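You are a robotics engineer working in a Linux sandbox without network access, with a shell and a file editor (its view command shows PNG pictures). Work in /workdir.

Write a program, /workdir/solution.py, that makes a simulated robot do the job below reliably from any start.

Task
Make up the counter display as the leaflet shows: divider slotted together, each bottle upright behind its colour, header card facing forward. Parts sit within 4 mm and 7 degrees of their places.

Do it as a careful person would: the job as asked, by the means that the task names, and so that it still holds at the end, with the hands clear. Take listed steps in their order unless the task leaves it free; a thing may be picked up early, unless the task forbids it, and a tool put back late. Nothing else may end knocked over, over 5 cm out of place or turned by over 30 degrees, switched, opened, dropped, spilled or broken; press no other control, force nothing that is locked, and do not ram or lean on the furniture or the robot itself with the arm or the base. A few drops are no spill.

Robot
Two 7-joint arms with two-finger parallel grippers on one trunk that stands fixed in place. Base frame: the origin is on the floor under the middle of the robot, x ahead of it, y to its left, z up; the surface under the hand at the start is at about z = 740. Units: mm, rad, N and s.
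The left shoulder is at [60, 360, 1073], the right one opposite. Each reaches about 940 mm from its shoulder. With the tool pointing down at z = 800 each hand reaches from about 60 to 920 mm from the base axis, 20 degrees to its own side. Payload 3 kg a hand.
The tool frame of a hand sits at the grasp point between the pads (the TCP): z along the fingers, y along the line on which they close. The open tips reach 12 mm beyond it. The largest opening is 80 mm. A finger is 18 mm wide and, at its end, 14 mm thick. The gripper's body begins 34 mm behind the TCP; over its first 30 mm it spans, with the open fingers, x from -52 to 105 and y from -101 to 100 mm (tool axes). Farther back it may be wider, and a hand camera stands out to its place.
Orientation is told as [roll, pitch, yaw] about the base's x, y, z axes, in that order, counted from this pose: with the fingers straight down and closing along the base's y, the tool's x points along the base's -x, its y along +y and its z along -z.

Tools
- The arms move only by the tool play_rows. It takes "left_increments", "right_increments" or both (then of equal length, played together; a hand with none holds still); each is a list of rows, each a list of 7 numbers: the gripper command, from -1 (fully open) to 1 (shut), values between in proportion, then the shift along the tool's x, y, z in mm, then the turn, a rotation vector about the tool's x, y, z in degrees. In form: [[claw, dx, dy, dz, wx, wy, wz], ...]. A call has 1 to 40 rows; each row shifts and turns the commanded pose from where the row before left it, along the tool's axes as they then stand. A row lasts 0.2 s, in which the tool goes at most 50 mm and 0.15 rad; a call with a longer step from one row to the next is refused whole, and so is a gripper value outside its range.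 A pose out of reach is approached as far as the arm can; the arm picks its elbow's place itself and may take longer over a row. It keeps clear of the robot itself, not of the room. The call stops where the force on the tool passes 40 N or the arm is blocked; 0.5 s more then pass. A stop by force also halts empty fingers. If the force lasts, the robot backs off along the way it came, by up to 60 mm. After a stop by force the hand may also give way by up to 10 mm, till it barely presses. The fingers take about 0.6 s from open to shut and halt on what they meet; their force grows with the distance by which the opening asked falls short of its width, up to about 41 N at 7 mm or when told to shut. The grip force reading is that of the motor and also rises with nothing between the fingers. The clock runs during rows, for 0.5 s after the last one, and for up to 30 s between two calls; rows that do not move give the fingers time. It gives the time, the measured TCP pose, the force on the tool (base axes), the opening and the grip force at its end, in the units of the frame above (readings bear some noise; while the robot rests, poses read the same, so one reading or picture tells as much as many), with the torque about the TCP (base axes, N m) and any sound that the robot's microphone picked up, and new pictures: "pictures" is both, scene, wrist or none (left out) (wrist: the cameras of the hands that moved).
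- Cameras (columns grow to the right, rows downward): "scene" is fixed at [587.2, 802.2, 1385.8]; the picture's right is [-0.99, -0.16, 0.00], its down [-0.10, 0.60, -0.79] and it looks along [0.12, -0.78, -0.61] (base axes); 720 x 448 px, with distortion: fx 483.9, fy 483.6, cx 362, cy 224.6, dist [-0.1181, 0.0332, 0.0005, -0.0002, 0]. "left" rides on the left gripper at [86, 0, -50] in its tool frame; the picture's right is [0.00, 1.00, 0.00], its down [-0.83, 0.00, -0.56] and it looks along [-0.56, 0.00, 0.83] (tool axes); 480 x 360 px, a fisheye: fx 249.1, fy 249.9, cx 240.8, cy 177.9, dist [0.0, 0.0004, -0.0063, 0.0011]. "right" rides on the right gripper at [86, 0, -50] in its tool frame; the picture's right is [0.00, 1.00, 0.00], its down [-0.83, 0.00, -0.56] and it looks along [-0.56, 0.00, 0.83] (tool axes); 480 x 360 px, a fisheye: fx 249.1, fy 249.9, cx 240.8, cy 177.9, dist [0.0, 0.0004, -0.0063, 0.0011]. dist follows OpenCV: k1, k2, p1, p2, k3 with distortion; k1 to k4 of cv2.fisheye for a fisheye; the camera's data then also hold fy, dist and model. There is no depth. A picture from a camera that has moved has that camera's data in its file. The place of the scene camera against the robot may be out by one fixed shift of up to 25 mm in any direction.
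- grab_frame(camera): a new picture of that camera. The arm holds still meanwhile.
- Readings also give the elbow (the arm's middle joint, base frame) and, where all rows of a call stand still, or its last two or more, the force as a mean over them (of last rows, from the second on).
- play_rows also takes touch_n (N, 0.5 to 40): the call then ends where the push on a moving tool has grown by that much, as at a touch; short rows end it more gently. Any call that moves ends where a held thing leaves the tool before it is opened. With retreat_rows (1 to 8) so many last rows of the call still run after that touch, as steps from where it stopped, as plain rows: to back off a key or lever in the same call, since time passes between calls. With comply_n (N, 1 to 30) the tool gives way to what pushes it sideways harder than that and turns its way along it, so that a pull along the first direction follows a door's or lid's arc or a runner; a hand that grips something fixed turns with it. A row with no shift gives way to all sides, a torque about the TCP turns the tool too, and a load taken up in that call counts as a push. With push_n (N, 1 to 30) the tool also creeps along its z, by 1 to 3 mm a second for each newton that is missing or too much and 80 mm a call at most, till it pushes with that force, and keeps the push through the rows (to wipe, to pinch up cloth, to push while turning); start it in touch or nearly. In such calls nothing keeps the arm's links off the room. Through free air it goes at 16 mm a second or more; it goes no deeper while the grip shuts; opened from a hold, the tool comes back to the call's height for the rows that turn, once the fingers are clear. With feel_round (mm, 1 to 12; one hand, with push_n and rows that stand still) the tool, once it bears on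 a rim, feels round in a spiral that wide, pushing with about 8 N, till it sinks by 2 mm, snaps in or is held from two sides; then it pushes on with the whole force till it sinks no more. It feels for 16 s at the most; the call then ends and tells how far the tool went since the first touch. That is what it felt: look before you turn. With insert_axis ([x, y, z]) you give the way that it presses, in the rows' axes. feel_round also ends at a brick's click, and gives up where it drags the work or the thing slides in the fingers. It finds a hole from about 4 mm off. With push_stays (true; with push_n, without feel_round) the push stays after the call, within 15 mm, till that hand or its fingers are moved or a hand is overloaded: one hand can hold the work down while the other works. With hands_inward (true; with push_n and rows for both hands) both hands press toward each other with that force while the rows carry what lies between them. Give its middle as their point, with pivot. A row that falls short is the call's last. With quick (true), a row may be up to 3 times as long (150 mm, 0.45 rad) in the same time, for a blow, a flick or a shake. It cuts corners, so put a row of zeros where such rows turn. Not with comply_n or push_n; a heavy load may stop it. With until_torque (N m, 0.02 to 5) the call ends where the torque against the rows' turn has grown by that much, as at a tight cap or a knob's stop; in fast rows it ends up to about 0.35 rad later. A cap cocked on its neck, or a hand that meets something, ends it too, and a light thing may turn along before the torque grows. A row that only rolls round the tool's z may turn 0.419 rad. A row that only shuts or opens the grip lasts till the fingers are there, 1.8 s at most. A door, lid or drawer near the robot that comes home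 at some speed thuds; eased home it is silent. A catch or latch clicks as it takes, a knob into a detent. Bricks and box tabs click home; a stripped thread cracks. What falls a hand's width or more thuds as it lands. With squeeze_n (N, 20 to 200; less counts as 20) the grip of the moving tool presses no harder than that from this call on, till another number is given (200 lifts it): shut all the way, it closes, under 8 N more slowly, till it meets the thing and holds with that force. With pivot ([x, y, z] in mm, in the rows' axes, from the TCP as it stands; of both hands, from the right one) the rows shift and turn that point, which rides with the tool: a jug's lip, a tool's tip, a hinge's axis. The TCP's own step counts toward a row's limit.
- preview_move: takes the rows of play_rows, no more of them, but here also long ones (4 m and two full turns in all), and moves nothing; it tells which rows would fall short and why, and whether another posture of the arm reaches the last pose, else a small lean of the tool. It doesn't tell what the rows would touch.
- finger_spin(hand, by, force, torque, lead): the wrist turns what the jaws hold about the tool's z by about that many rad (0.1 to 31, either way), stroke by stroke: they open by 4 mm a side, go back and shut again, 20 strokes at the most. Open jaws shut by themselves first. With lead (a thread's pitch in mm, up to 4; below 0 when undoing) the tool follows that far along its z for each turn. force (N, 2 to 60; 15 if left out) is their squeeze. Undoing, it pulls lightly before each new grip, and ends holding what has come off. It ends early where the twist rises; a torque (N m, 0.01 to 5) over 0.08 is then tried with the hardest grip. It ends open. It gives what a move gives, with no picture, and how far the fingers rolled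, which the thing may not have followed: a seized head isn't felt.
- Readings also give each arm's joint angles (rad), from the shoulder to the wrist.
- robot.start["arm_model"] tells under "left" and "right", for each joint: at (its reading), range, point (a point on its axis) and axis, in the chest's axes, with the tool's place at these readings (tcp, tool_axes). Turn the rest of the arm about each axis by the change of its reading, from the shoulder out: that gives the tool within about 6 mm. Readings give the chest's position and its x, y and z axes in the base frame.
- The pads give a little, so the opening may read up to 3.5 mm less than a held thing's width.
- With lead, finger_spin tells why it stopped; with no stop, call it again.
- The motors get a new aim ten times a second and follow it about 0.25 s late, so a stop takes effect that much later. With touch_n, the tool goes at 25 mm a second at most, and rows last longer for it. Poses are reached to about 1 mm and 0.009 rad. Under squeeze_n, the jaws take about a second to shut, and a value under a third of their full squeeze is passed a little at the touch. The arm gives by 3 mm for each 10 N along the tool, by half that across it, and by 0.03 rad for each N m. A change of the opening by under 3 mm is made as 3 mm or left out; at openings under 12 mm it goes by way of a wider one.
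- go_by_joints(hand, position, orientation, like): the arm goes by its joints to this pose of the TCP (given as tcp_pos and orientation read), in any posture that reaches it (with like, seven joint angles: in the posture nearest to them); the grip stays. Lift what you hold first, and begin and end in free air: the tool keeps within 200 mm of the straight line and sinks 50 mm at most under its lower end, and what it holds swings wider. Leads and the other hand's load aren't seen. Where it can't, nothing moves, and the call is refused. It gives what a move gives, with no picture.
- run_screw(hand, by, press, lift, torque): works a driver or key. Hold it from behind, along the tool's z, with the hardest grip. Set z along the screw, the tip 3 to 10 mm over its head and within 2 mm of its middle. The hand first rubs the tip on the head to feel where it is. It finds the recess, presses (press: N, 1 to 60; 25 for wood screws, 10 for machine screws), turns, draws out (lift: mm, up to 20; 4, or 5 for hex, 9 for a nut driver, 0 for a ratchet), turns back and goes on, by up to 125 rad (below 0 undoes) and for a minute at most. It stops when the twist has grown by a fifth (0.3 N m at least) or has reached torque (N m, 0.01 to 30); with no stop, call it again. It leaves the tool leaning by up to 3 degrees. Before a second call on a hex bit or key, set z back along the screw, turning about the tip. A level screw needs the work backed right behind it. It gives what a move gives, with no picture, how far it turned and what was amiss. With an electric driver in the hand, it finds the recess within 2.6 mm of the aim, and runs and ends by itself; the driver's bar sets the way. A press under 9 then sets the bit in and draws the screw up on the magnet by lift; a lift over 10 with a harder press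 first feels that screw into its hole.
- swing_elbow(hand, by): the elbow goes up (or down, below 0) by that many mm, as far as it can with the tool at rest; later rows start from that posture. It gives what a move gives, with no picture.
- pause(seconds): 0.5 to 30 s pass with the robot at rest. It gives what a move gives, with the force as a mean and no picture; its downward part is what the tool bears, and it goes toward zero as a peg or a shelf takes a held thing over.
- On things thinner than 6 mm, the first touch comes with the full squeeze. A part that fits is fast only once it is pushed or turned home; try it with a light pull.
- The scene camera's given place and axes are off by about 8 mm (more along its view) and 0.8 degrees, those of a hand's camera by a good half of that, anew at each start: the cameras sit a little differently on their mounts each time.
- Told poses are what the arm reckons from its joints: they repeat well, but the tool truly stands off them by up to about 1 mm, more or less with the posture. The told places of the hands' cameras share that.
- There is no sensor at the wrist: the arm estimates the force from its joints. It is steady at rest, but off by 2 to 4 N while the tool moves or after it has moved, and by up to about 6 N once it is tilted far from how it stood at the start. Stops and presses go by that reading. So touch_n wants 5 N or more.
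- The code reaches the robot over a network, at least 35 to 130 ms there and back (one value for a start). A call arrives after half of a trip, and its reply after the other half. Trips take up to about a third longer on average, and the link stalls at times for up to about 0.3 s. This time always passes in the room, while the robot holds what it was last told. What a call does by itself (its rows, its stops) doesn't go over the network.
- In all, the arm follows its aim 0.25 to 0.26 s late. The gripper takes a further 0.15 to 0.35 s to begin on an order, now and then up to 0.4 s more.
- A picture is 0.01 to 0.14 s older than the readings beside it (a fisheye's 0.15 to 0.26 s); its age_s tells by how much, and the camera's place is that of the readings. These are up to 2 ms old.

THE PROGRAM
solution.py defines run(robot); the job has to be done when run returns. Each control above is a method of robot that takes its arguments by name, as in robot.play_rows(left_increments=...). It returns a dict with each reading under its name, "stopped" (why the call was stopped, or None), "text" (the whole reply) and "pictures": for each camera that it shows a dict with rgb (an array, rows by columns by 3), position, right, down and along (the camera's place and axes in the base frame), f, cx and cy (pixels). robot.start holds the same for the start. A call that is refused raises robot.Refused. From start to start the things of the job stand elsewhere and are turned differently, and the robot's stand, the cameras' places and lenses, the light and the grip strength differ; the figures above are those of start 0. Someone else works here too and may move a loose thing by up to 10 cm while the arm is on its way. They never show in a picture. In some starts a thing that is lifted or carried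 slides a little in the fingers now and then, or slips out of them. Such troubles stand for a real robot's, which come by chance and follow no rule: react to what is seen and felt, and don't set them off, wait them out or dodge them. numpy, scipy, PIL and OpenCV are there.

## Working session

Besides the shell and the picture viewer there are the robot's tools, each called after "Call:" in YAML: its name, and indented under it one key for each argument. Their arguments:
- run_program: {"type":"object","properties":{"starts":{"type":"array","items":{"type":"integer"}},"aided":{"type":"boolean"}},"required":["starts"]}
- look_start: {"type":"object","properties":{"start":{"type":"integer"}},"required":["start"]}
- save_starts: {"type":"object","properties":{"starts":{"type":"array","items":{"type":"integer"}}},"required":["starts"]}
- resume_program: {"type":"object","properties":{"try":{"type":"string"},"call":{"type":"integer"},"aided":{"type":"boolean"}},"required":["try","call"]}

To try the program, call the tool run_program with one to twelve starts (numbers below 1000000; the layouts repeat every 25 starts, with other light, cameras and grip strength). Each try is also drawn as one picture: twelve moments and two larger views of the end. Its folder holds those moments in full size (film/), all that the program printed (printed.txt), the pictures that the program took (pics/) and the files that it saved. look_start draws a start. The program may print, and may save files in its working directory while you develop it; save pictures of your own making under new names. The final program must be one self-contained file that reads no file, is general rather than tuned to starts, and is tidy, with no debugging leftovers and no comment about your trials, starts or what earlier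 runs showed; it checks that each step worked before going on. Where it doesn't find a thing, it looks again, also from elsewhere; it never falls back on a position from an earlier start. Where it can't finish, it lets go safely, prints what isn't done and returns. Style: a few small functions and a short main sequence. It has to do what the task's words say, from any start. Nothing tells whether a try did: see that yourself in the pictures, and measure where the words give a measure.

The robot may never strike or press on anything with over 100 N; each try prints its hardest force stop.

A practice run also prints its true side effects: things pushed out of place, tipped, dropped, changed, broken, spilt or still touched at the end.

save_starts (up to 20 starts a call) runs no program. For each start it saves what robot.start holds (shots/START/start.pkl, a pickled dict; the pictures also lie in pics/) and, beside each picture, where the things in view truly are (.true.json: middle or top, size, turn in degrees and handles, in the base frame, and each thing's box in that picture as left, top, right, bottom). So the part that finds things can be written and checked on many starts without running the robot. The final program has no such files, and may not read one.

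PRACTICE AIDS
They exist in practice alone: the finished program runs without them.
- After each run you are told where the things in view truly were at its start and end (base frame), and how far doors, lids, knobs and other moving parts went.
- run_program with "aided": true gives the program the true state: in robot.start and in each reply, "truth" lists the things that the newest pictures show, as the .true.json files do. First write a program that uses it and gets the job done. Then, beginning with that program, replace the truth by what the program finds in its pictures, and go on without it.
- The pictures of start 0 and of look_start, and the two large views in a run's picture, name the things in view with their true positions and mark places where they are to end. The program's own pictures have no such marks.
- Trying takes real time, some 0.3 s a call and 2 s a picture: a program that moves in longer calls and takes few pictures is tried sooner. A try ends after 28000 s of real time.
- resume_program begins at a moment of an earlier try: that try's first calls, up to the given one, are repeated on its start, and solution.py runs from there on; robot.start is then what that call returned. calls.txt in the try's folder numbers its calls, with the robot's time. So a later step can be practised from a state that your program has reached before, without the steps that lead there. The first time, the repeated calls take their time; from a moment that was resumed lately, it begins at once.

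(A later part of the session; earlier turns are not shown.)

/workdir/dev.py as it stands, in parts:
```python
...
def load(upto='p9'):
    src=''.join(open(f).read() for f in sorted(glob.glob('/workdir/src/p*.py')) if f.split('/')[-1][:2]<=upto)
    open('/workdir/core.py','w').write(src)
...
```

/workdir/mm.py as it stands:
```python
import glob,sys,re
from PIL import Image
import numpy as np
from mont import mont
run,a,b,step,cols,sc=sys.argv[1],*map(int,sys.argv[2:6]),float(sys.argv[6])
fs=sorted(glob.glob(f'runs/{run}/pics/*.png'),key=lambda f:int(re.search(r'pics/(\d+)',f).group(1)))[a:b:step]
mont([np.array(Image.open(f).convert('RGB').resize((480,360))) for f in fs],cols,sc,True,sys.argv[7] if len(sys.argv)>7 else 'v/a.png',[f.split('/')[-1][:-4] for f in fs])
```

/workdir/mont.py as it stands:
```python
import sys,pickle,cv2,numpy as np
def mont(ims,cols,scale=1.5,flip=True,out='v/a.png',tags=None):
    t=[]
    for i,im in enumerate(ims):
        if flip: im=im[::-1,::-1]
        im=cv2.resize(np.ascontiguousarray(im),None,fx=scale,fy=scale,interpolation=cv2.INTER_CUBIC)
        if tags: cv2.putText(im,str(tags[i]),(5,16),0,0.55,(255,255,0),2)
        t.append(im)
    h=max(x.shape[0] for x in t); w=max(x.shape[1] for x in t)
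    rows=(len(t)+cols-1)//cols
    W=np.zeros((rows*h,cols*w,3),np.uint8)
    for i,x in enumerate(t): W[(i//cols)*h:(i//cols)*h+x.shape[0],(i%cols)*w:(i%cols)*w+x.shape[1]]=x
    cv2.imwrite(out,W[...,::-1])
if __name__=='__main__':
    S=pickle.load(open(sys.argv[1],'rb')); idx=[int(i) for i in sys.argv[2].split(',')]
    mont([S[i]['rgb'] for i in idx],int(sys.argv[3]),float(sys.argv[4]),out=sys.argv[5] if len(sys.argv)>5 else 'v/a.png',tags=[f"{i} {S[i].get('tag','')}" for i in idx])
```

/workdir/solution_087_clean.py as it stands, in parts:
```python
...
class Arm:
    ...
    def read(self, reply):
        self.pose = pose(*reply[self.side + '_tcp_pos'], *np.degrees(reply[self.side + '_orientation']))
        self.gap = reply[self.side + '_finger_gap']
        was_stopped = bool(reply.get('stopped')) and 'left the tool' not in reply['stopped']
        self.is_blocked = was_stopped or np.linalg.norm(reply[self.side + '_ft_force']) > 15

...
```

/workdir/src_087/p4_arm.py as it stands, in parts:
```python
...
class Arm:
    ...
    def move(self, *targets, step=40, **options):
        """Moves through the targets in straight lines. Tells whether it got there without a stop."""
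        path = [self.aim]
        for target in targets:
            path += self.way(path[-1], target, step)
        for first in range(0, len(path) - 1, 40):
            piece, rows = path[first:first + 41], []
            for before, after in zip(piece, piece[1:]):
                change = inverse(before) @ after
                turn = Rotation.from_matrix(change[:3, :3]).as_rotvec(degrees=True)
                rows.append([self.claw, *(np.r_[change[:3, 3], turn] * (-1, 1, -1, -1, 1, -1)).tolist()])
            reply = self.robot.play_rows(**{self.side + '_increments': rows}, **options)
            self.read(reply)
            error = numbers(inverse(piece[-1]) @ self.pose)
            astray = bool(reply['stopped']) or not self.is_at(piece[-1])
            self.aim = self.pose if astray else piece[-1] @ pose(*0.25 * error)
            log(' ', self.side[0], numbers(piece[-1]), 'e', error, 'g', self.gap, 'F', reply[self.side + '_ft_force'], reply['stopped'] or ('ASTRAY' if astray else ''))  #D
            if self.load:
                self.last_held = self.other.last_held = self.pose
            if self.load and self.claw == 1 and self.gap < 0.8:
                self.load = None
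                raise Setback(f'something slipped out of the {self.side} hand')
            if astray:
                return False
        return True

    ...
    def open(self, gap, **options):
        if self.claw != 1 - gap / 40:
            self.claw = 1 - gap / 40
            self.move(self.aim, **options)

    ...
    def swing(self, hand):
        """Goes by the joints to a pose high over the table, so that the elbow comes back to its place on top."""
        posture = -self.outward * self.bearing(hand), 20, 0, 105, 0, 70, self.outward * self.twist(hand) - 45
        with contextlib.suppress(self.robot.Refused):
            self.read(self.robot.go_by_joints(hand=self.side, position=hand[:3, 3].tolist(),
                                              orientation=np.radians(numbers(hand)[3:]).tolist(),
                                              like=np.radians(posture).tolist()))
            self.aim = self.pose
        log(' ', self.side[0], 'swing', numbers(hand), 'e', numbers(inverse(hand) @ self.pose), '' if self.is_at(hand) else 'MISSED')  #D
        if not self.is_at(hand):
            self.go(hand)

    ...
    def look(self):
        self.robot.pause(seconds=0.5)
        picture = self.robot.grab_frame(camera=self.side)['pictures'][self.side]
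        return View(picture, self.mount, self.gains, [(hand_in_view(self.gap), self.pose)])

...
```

View /workdir/v/a.png

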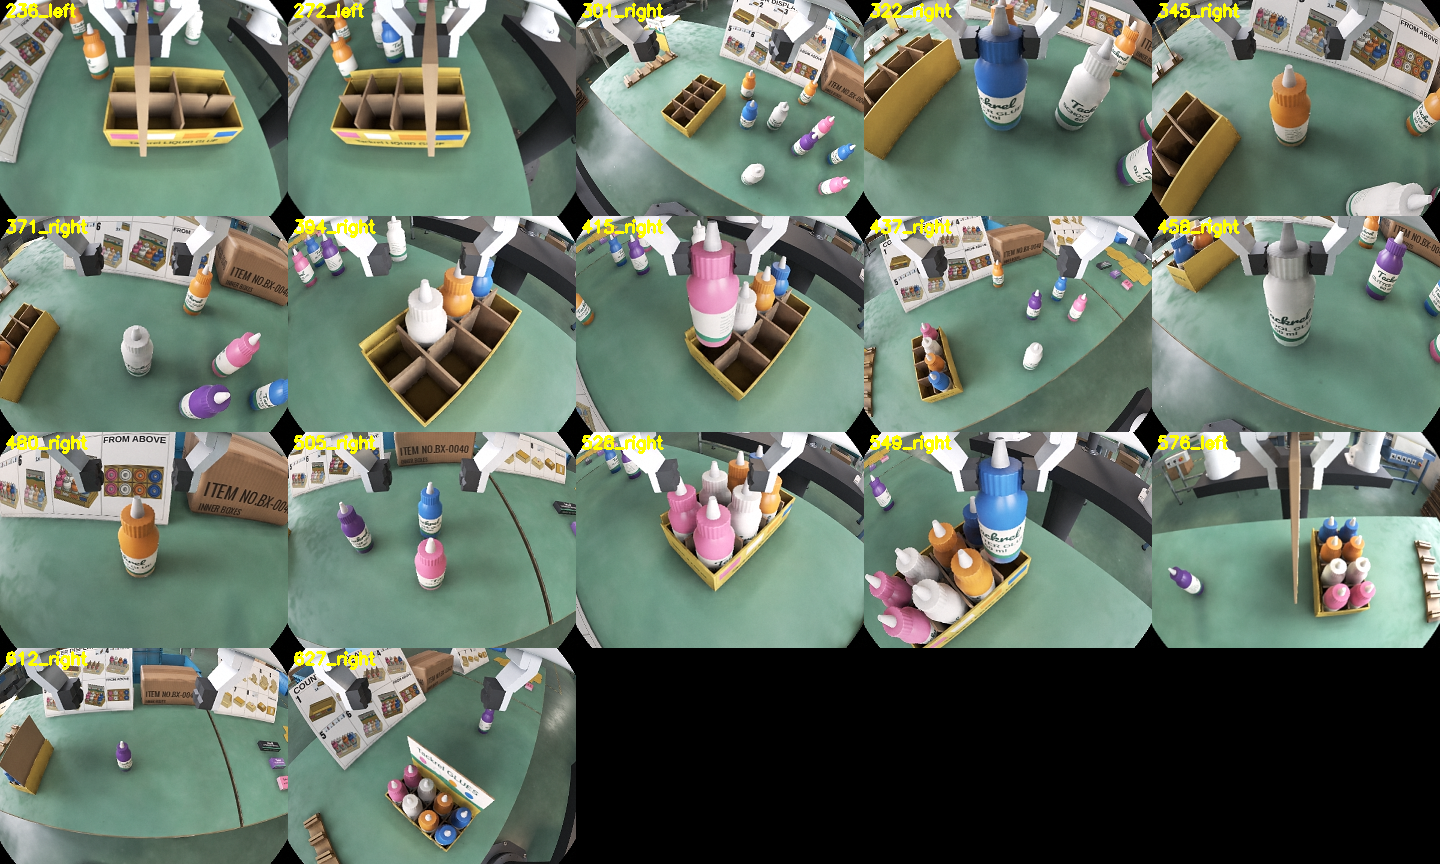

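View /workdir/v/b.png

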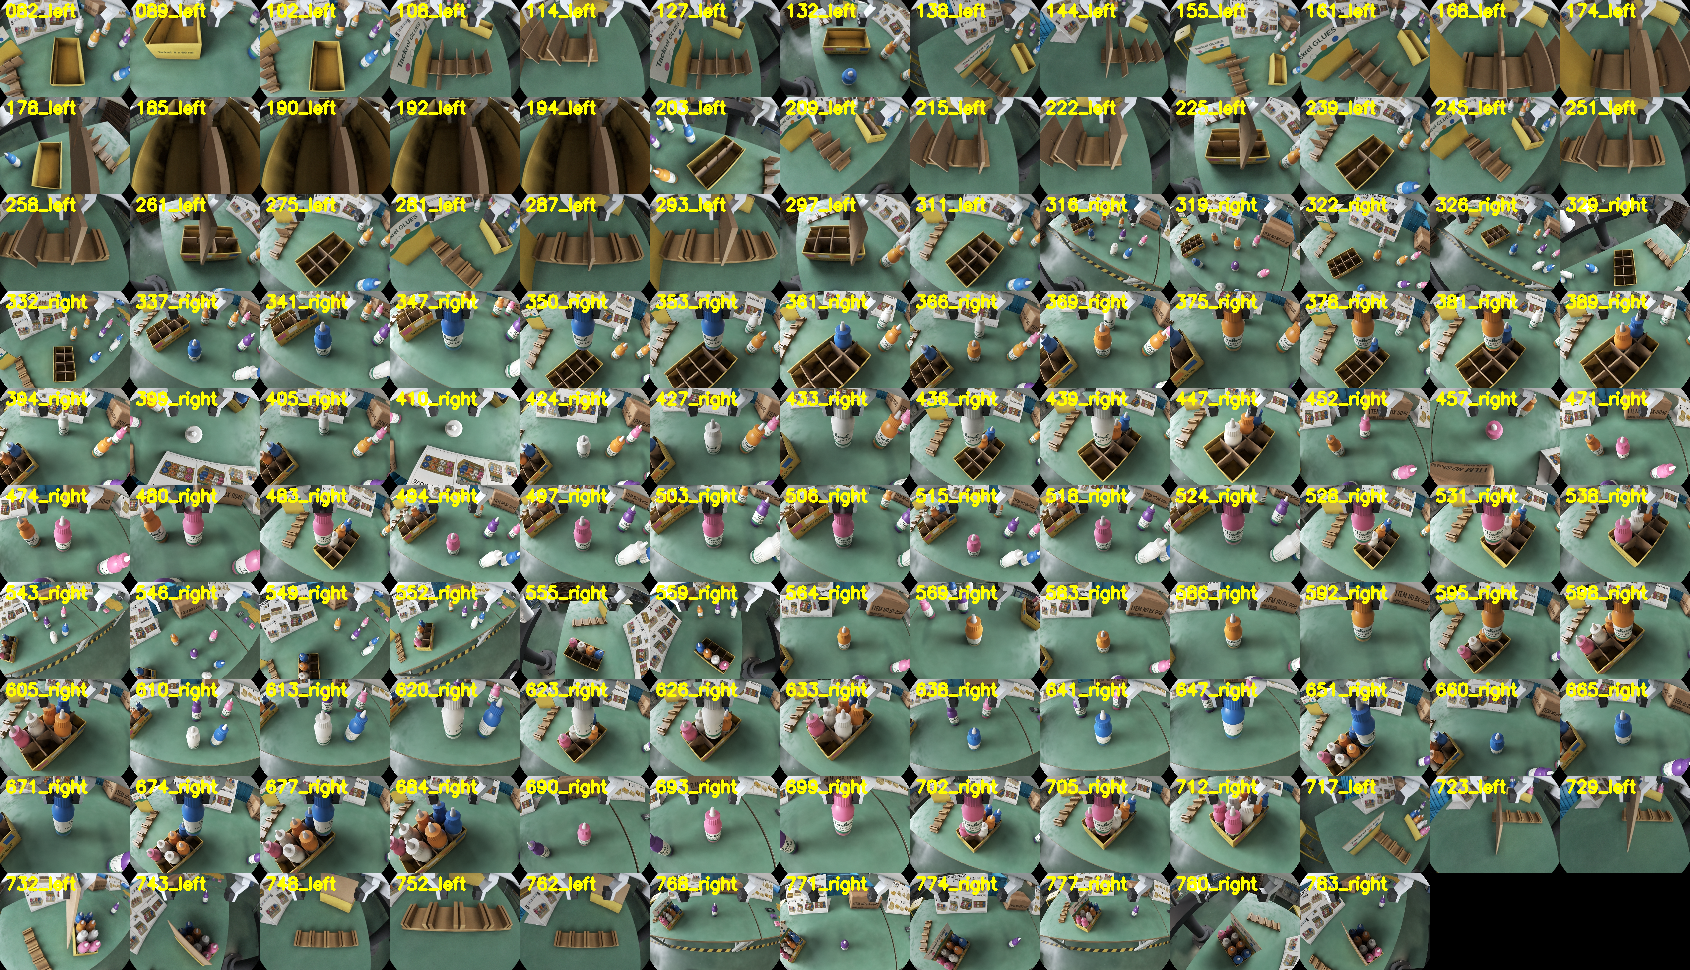

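```bash
cd /workdir; grep -c . runs/087_start343/calls.txt; grep -iE "stop|force" runs/087_start343/calls.txt | head; grep -n grab_frame runs/087_start343/calls.txt | sed -n '73,78p'; sed -n '352,385p' runs/087_start343/calls.txt | tr '\n' ';' | sed 's/ s / /g; s/play_rows/R/g; s/go_by_joints/J/g; s/grab_frame/G/g; s/pause/P/g'; echo; python mm.py 087_start343 72 78 1 3 1.0 v/a.png; python mm.py 087_start341 20 200 1 13 0.27 v/b.png; python mm.py 087_start335 20 200 1 13 0.27 v/c.png
```

```text
727
365:365 561.4 s grab_frame
378:378 583.5 s grab_frame
381:381 585.9 s grab_frame
387:387 593.3 s grab_frame
390:390 599.1 s grab_frame
393:393 601.8 s grab_frame
352 542.1 J;353 543.5 R;354 544.7 P;355 544.8 G;356 546.1 R;357 550.9 J;358 551.9 R;359 553.1 P;360 553.2 G;361 554.4 R;362 558.8 J;363 560.2 R;364 561.3 P;365 561.4 G;366 562.4 R;367 564.8 R;368 566.5 R;369 569.6 R;370 572.1 R;371 573.3 R;372 574.8 R;373 576.2 R;374 577.0 R;375 581.2 J;376 582.2 R;377 583.3 P;378 583.5 G;379 584.6 R;380 585.8 P;381 585.9 G;382 586.9 R;383 589.3 R;384 591.0 R;385 592.0 R;
```

View /workdir/v/a.png

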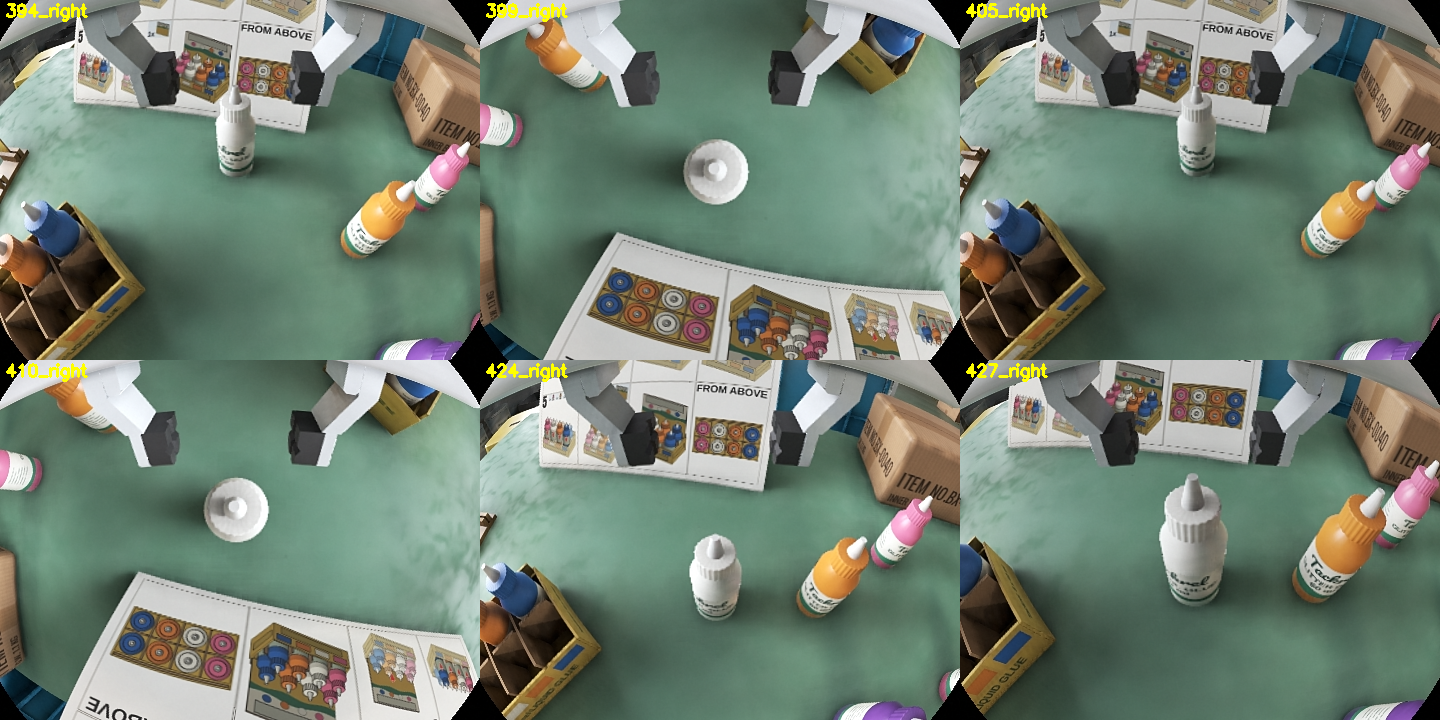

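View /workdir/v/b.png

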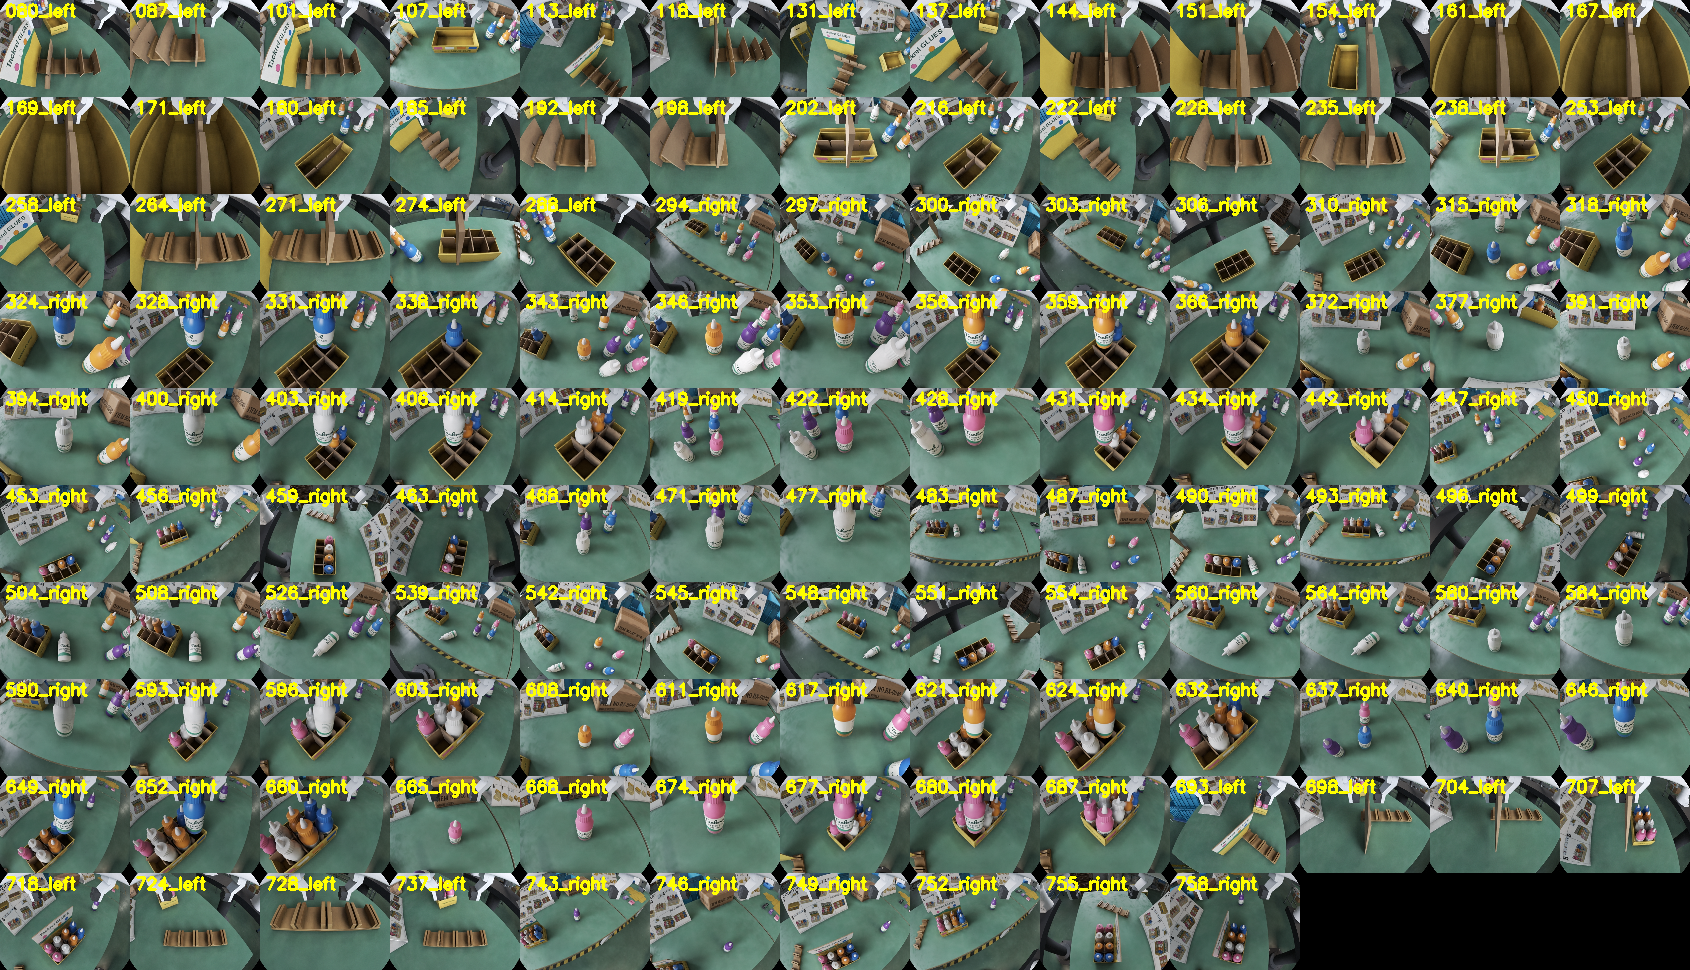

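View /workdir/v/c.png

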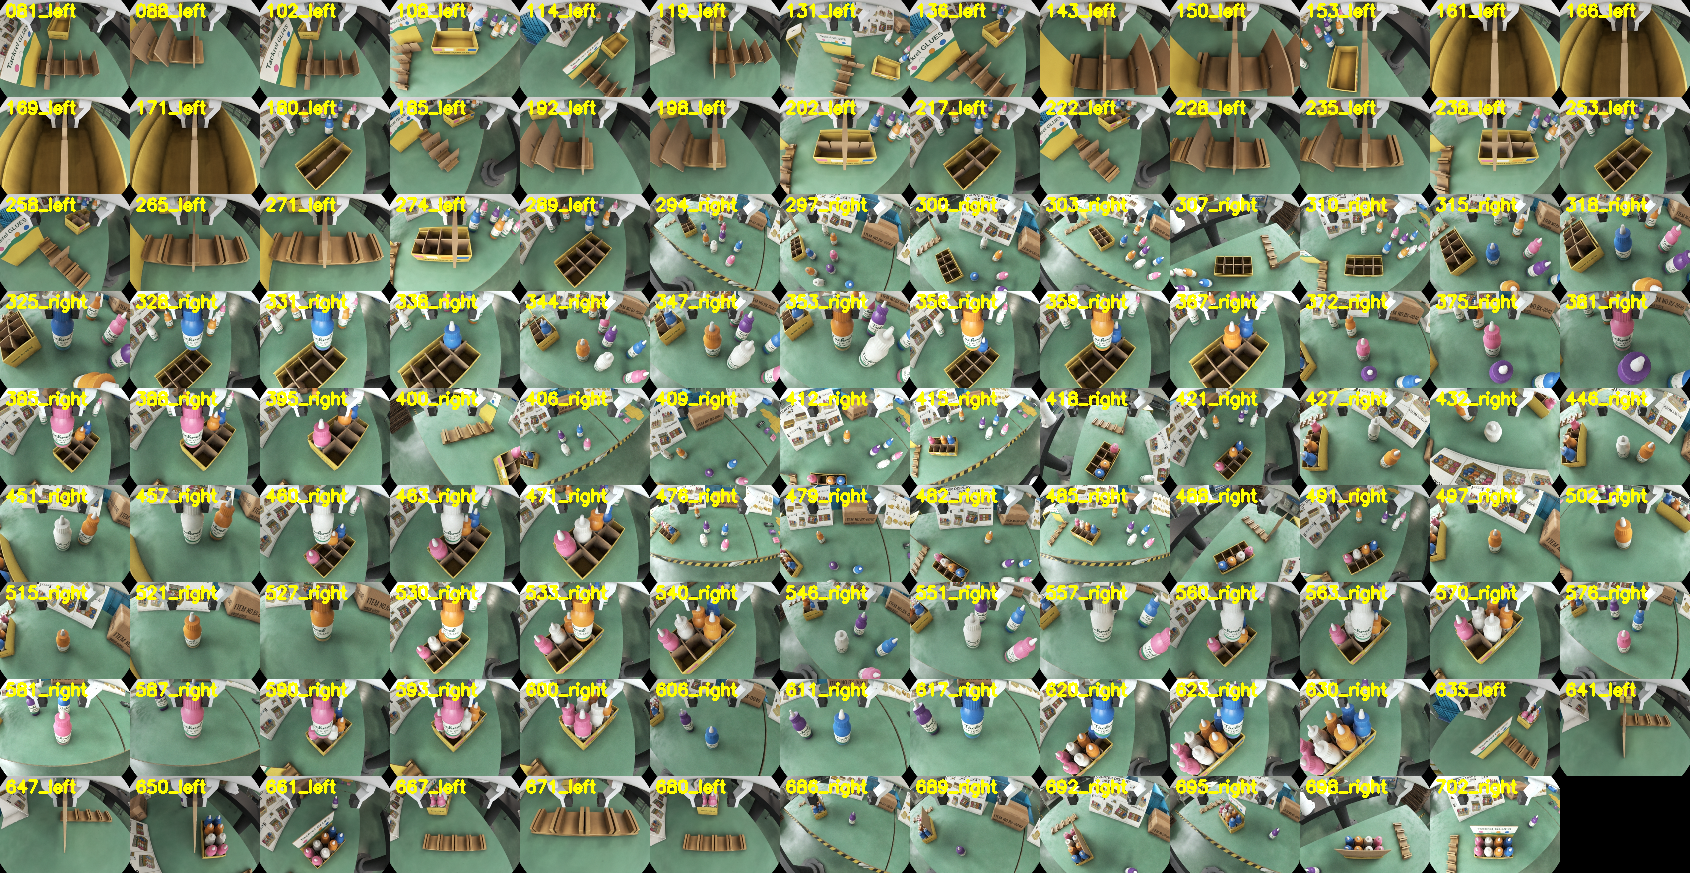

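```bash
cd /workdir; python - <<'E'
import glob,re,json
from PIL import Image
import numpy as np
from mont import mont
sel=[480,483,494,497,503,506,515,518,647,651,660,665]
fs=[f'runs/087_start343/pics/{n}_right.png' for n in sel]
mont([np.array(Image.open(f).convert('RGB')) for f in fs],4,0.8,True,'v/a.png',[f.split('/')[-1] for f in fs])
E
G=($(grep grab_frame runs/087_start343/calls.txt | awk '{print $1}')); P=($(ls runs/087_start343/pics/*.png | sed 's/.*pics\///; s/_.*//' | sort -n)); for i in ${!P[@]}; do case ${P[$i]} in 483|494|506|515|651|660) echo -n "${P[$i]}:$i ";; esac; done; echo ${#G[@]} ${#P[@]}
for r in 432,450 458,470 594,610; do sed -n "${r}p" runs/087_start343/calls.txt | tr '\n' ';' | sed 's/ s / /g; s/play_rows/R/g; s/go_by_joints/J/g; s/grab_frame/G/g; s/pause/P/g'; echo; done
for s in 336 337 338 339 340 342 344 345 346; do echo -n "$s "; ls runs/087_start$s/pics/*.png | sed 's/.*pics\///' | sort -n | sed 's/.*_\(.\).*/\1/' | tr -d '\n' | sed 's/\(\(.\)\2*\)/\1\n/g' | awk 'NF{printf "%s%d ", substr($0,1,1), length($0)}'; echo; done
```

```text
483:87 494:88 506:91 515:92 651:121 660:122 145 148
432 657.9 G;433 664.1 R;434 665.3 P;435 665.4 G;436 669.8 R;437 672.2 R;438 673.4 R;439 674.8 R;440 676.0 R;441 677.3 R;442 678.6 J;443 679.6 R;444 680.7 P;445 680.9 G;446 682.0 R;447 683.1 P;448 683.3 G;449 684.2 R;450 686.7 R;
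458 694.8 R;459 697.3 R;460 698.6 R;461 700.0 R;462 701.2 R;463 702.5 R;464 703.5 R;465 704.6 P;466 704.8 G;467 706.0 R;468 707.1 P;469 707.3 G;470 708.2 R;
594 884.4 G;595 890.0 R;596 891.1 P;597 891.2 G;598 894.7 R;599 897.2 R;600 898.5 R;601 899.9 R;602 901.1 R;603 902.4 R;604 903.4 R;605 904.6 P;606 904.7 G;607 905.9 R;608 906.9 J;609 908.3 R;610 909.4 P;
336 l1 r1 s1 l4 r8 l36 r62 l4 r1 l2 r6 
337 l1 r1 s1 l4 r8 l30 r2 l7 r6 l6 r54 l5 r6 
338 l1 r1 s1 l4 r8 l39 r60 l8 r6 
339 l1 r1 s1 l4 r8 l9 r1 l27 r60 l8 r6 
340 l1 r1 s1 l4 r8 l36 r60 l5 r6 
342 l1 r1 s1 l4 r8 l5 r3 l34 r62 l5 r6 
344 l1 r1 s1 l4 r8 l5 r4 l27 r60 l5 r6 
345 l1 r1 s1 l4 r8 l36 r70 l5 r6 
346 l1 r1 s1 l4 r8 l36 r60 l8 r6 
```

View /workdir/v/a.png

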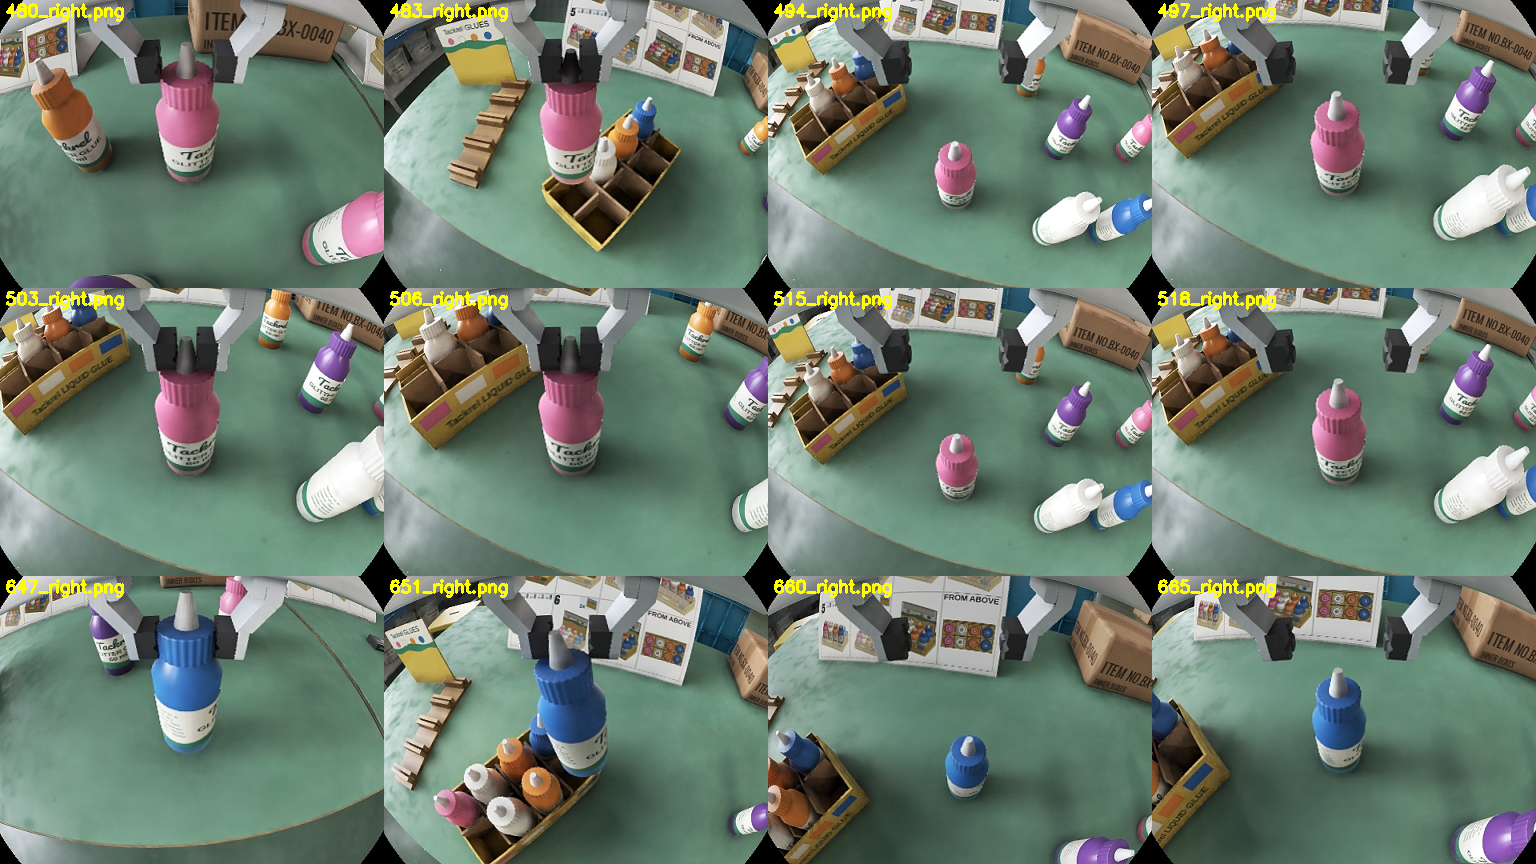

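```bash
cd /workdir; sed -n "445,470p" runs/087_start343/calls.txt | tr '\n' ';' | sed 's/ s / /g; s/play_rows/R/g; s/go_by_joints/J/g; s/grab_frame/G/g; s/pause/P/g'; echo; python - <<'E'
import json
for n in (497,503,506,515): print(n,json.load(open(f'runs/087_start343/pics/{n}_right.json'))['position'])
E
python mm.py 087_start345 50 125 1 13 0.27 v/a.png; python mm.py 087_start337 14 70 1 13 0.27 v/b.png; cmp solution.py runs/087_start346/solution.py && echo same
```

```text
445 680.9 G;446 682.0 R;447 683.1 P;448 683.3 G;449 684.2 R;450 686.7 R;451 687.9 R;452 688.7 R;453 689.9 P;454 690.0 G;455 691.6 R;456 692.7 P;457 692.9 G;458 694.8 R;459 697.3 R;460 698.6 R;461 700.0 R;462 701.2 R;463 702.5 R;464 703.5 R;465 704.6 P;466 704.8 G;467 706.0 R;468 707.1 P;469 707.3 G;470 708.2 R;
497 [534.3, -229.3, 929.6]
503 [533.6, -229.6, 900.5]
506 [538.0, -165.9, 900.5]
515 [532.1, -228.2, 980.8]
same
```

View /workdir/v/a.png

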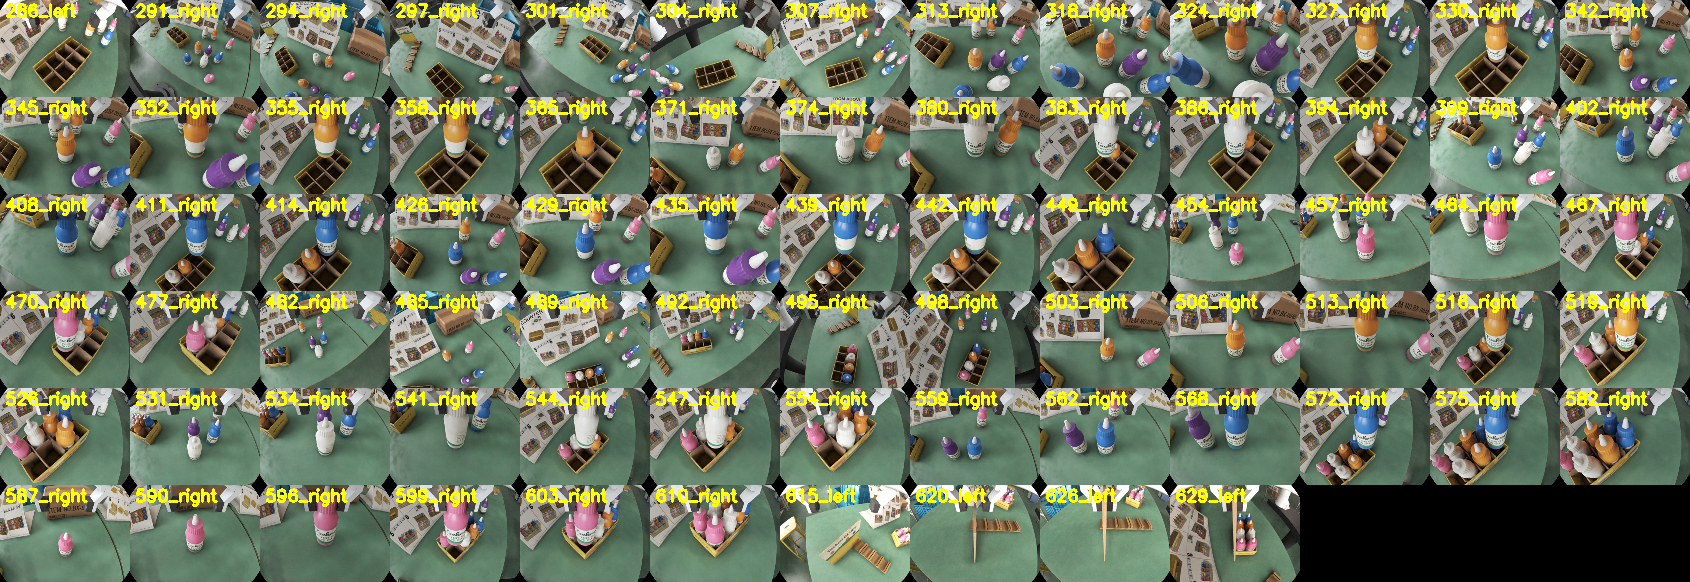

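View /workdir/v/b.png

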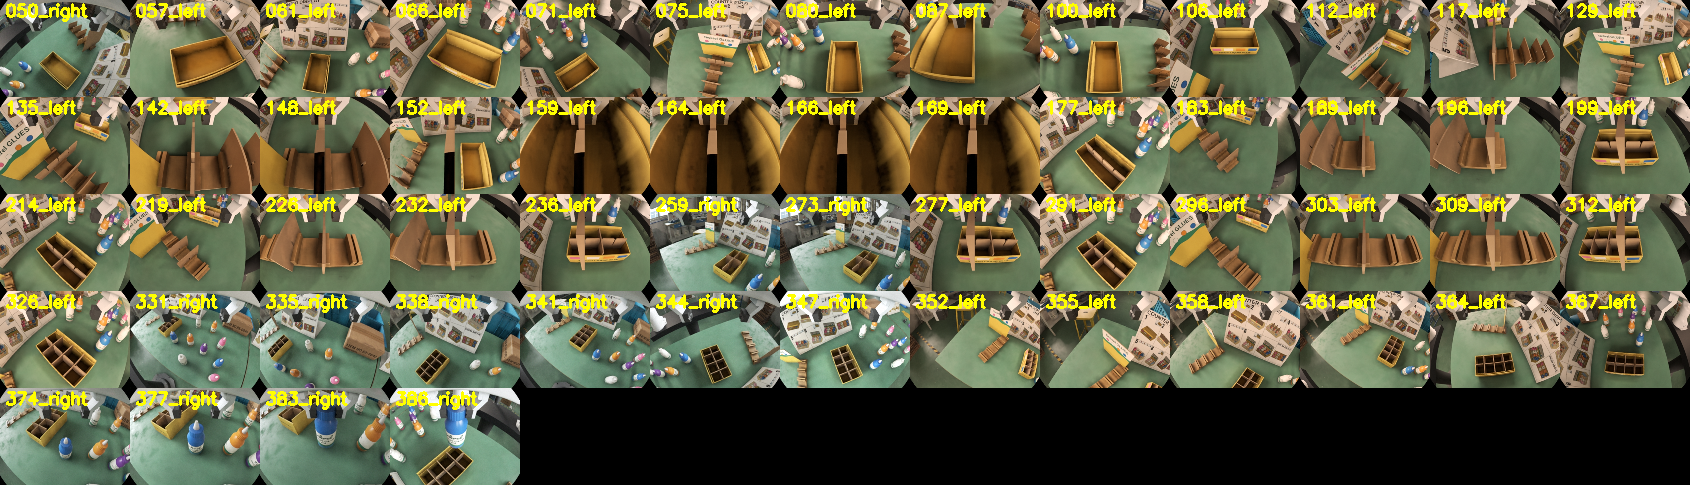

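```bash
cd /workdir && cmp solution.py solution_087_clean.py && echo same && python -c "import ast;ast.parse(open('solution.py').read());print('parses')" && wc -l solution.py && grep -nE "open\(|pickle|truth|imwrite|np\.load|np\.save" solution.py | head
```

```text
same
parses
2354 solution.py
740:    def open(self, gap, **options):
752:        self.open(gap)
1566:    arm.open(48)
1584:        arm.open(0, squeeze_n=20 if thickness > 50 else 200)
1588:        arm.open(gap)
1594:    arm.open(gap)
1612:    arm.open(thickness + 19)
1725:    arm.open(76)
1731:        arm.open(0, squeeze_n=20)
1740:    arm.open(gap)
```

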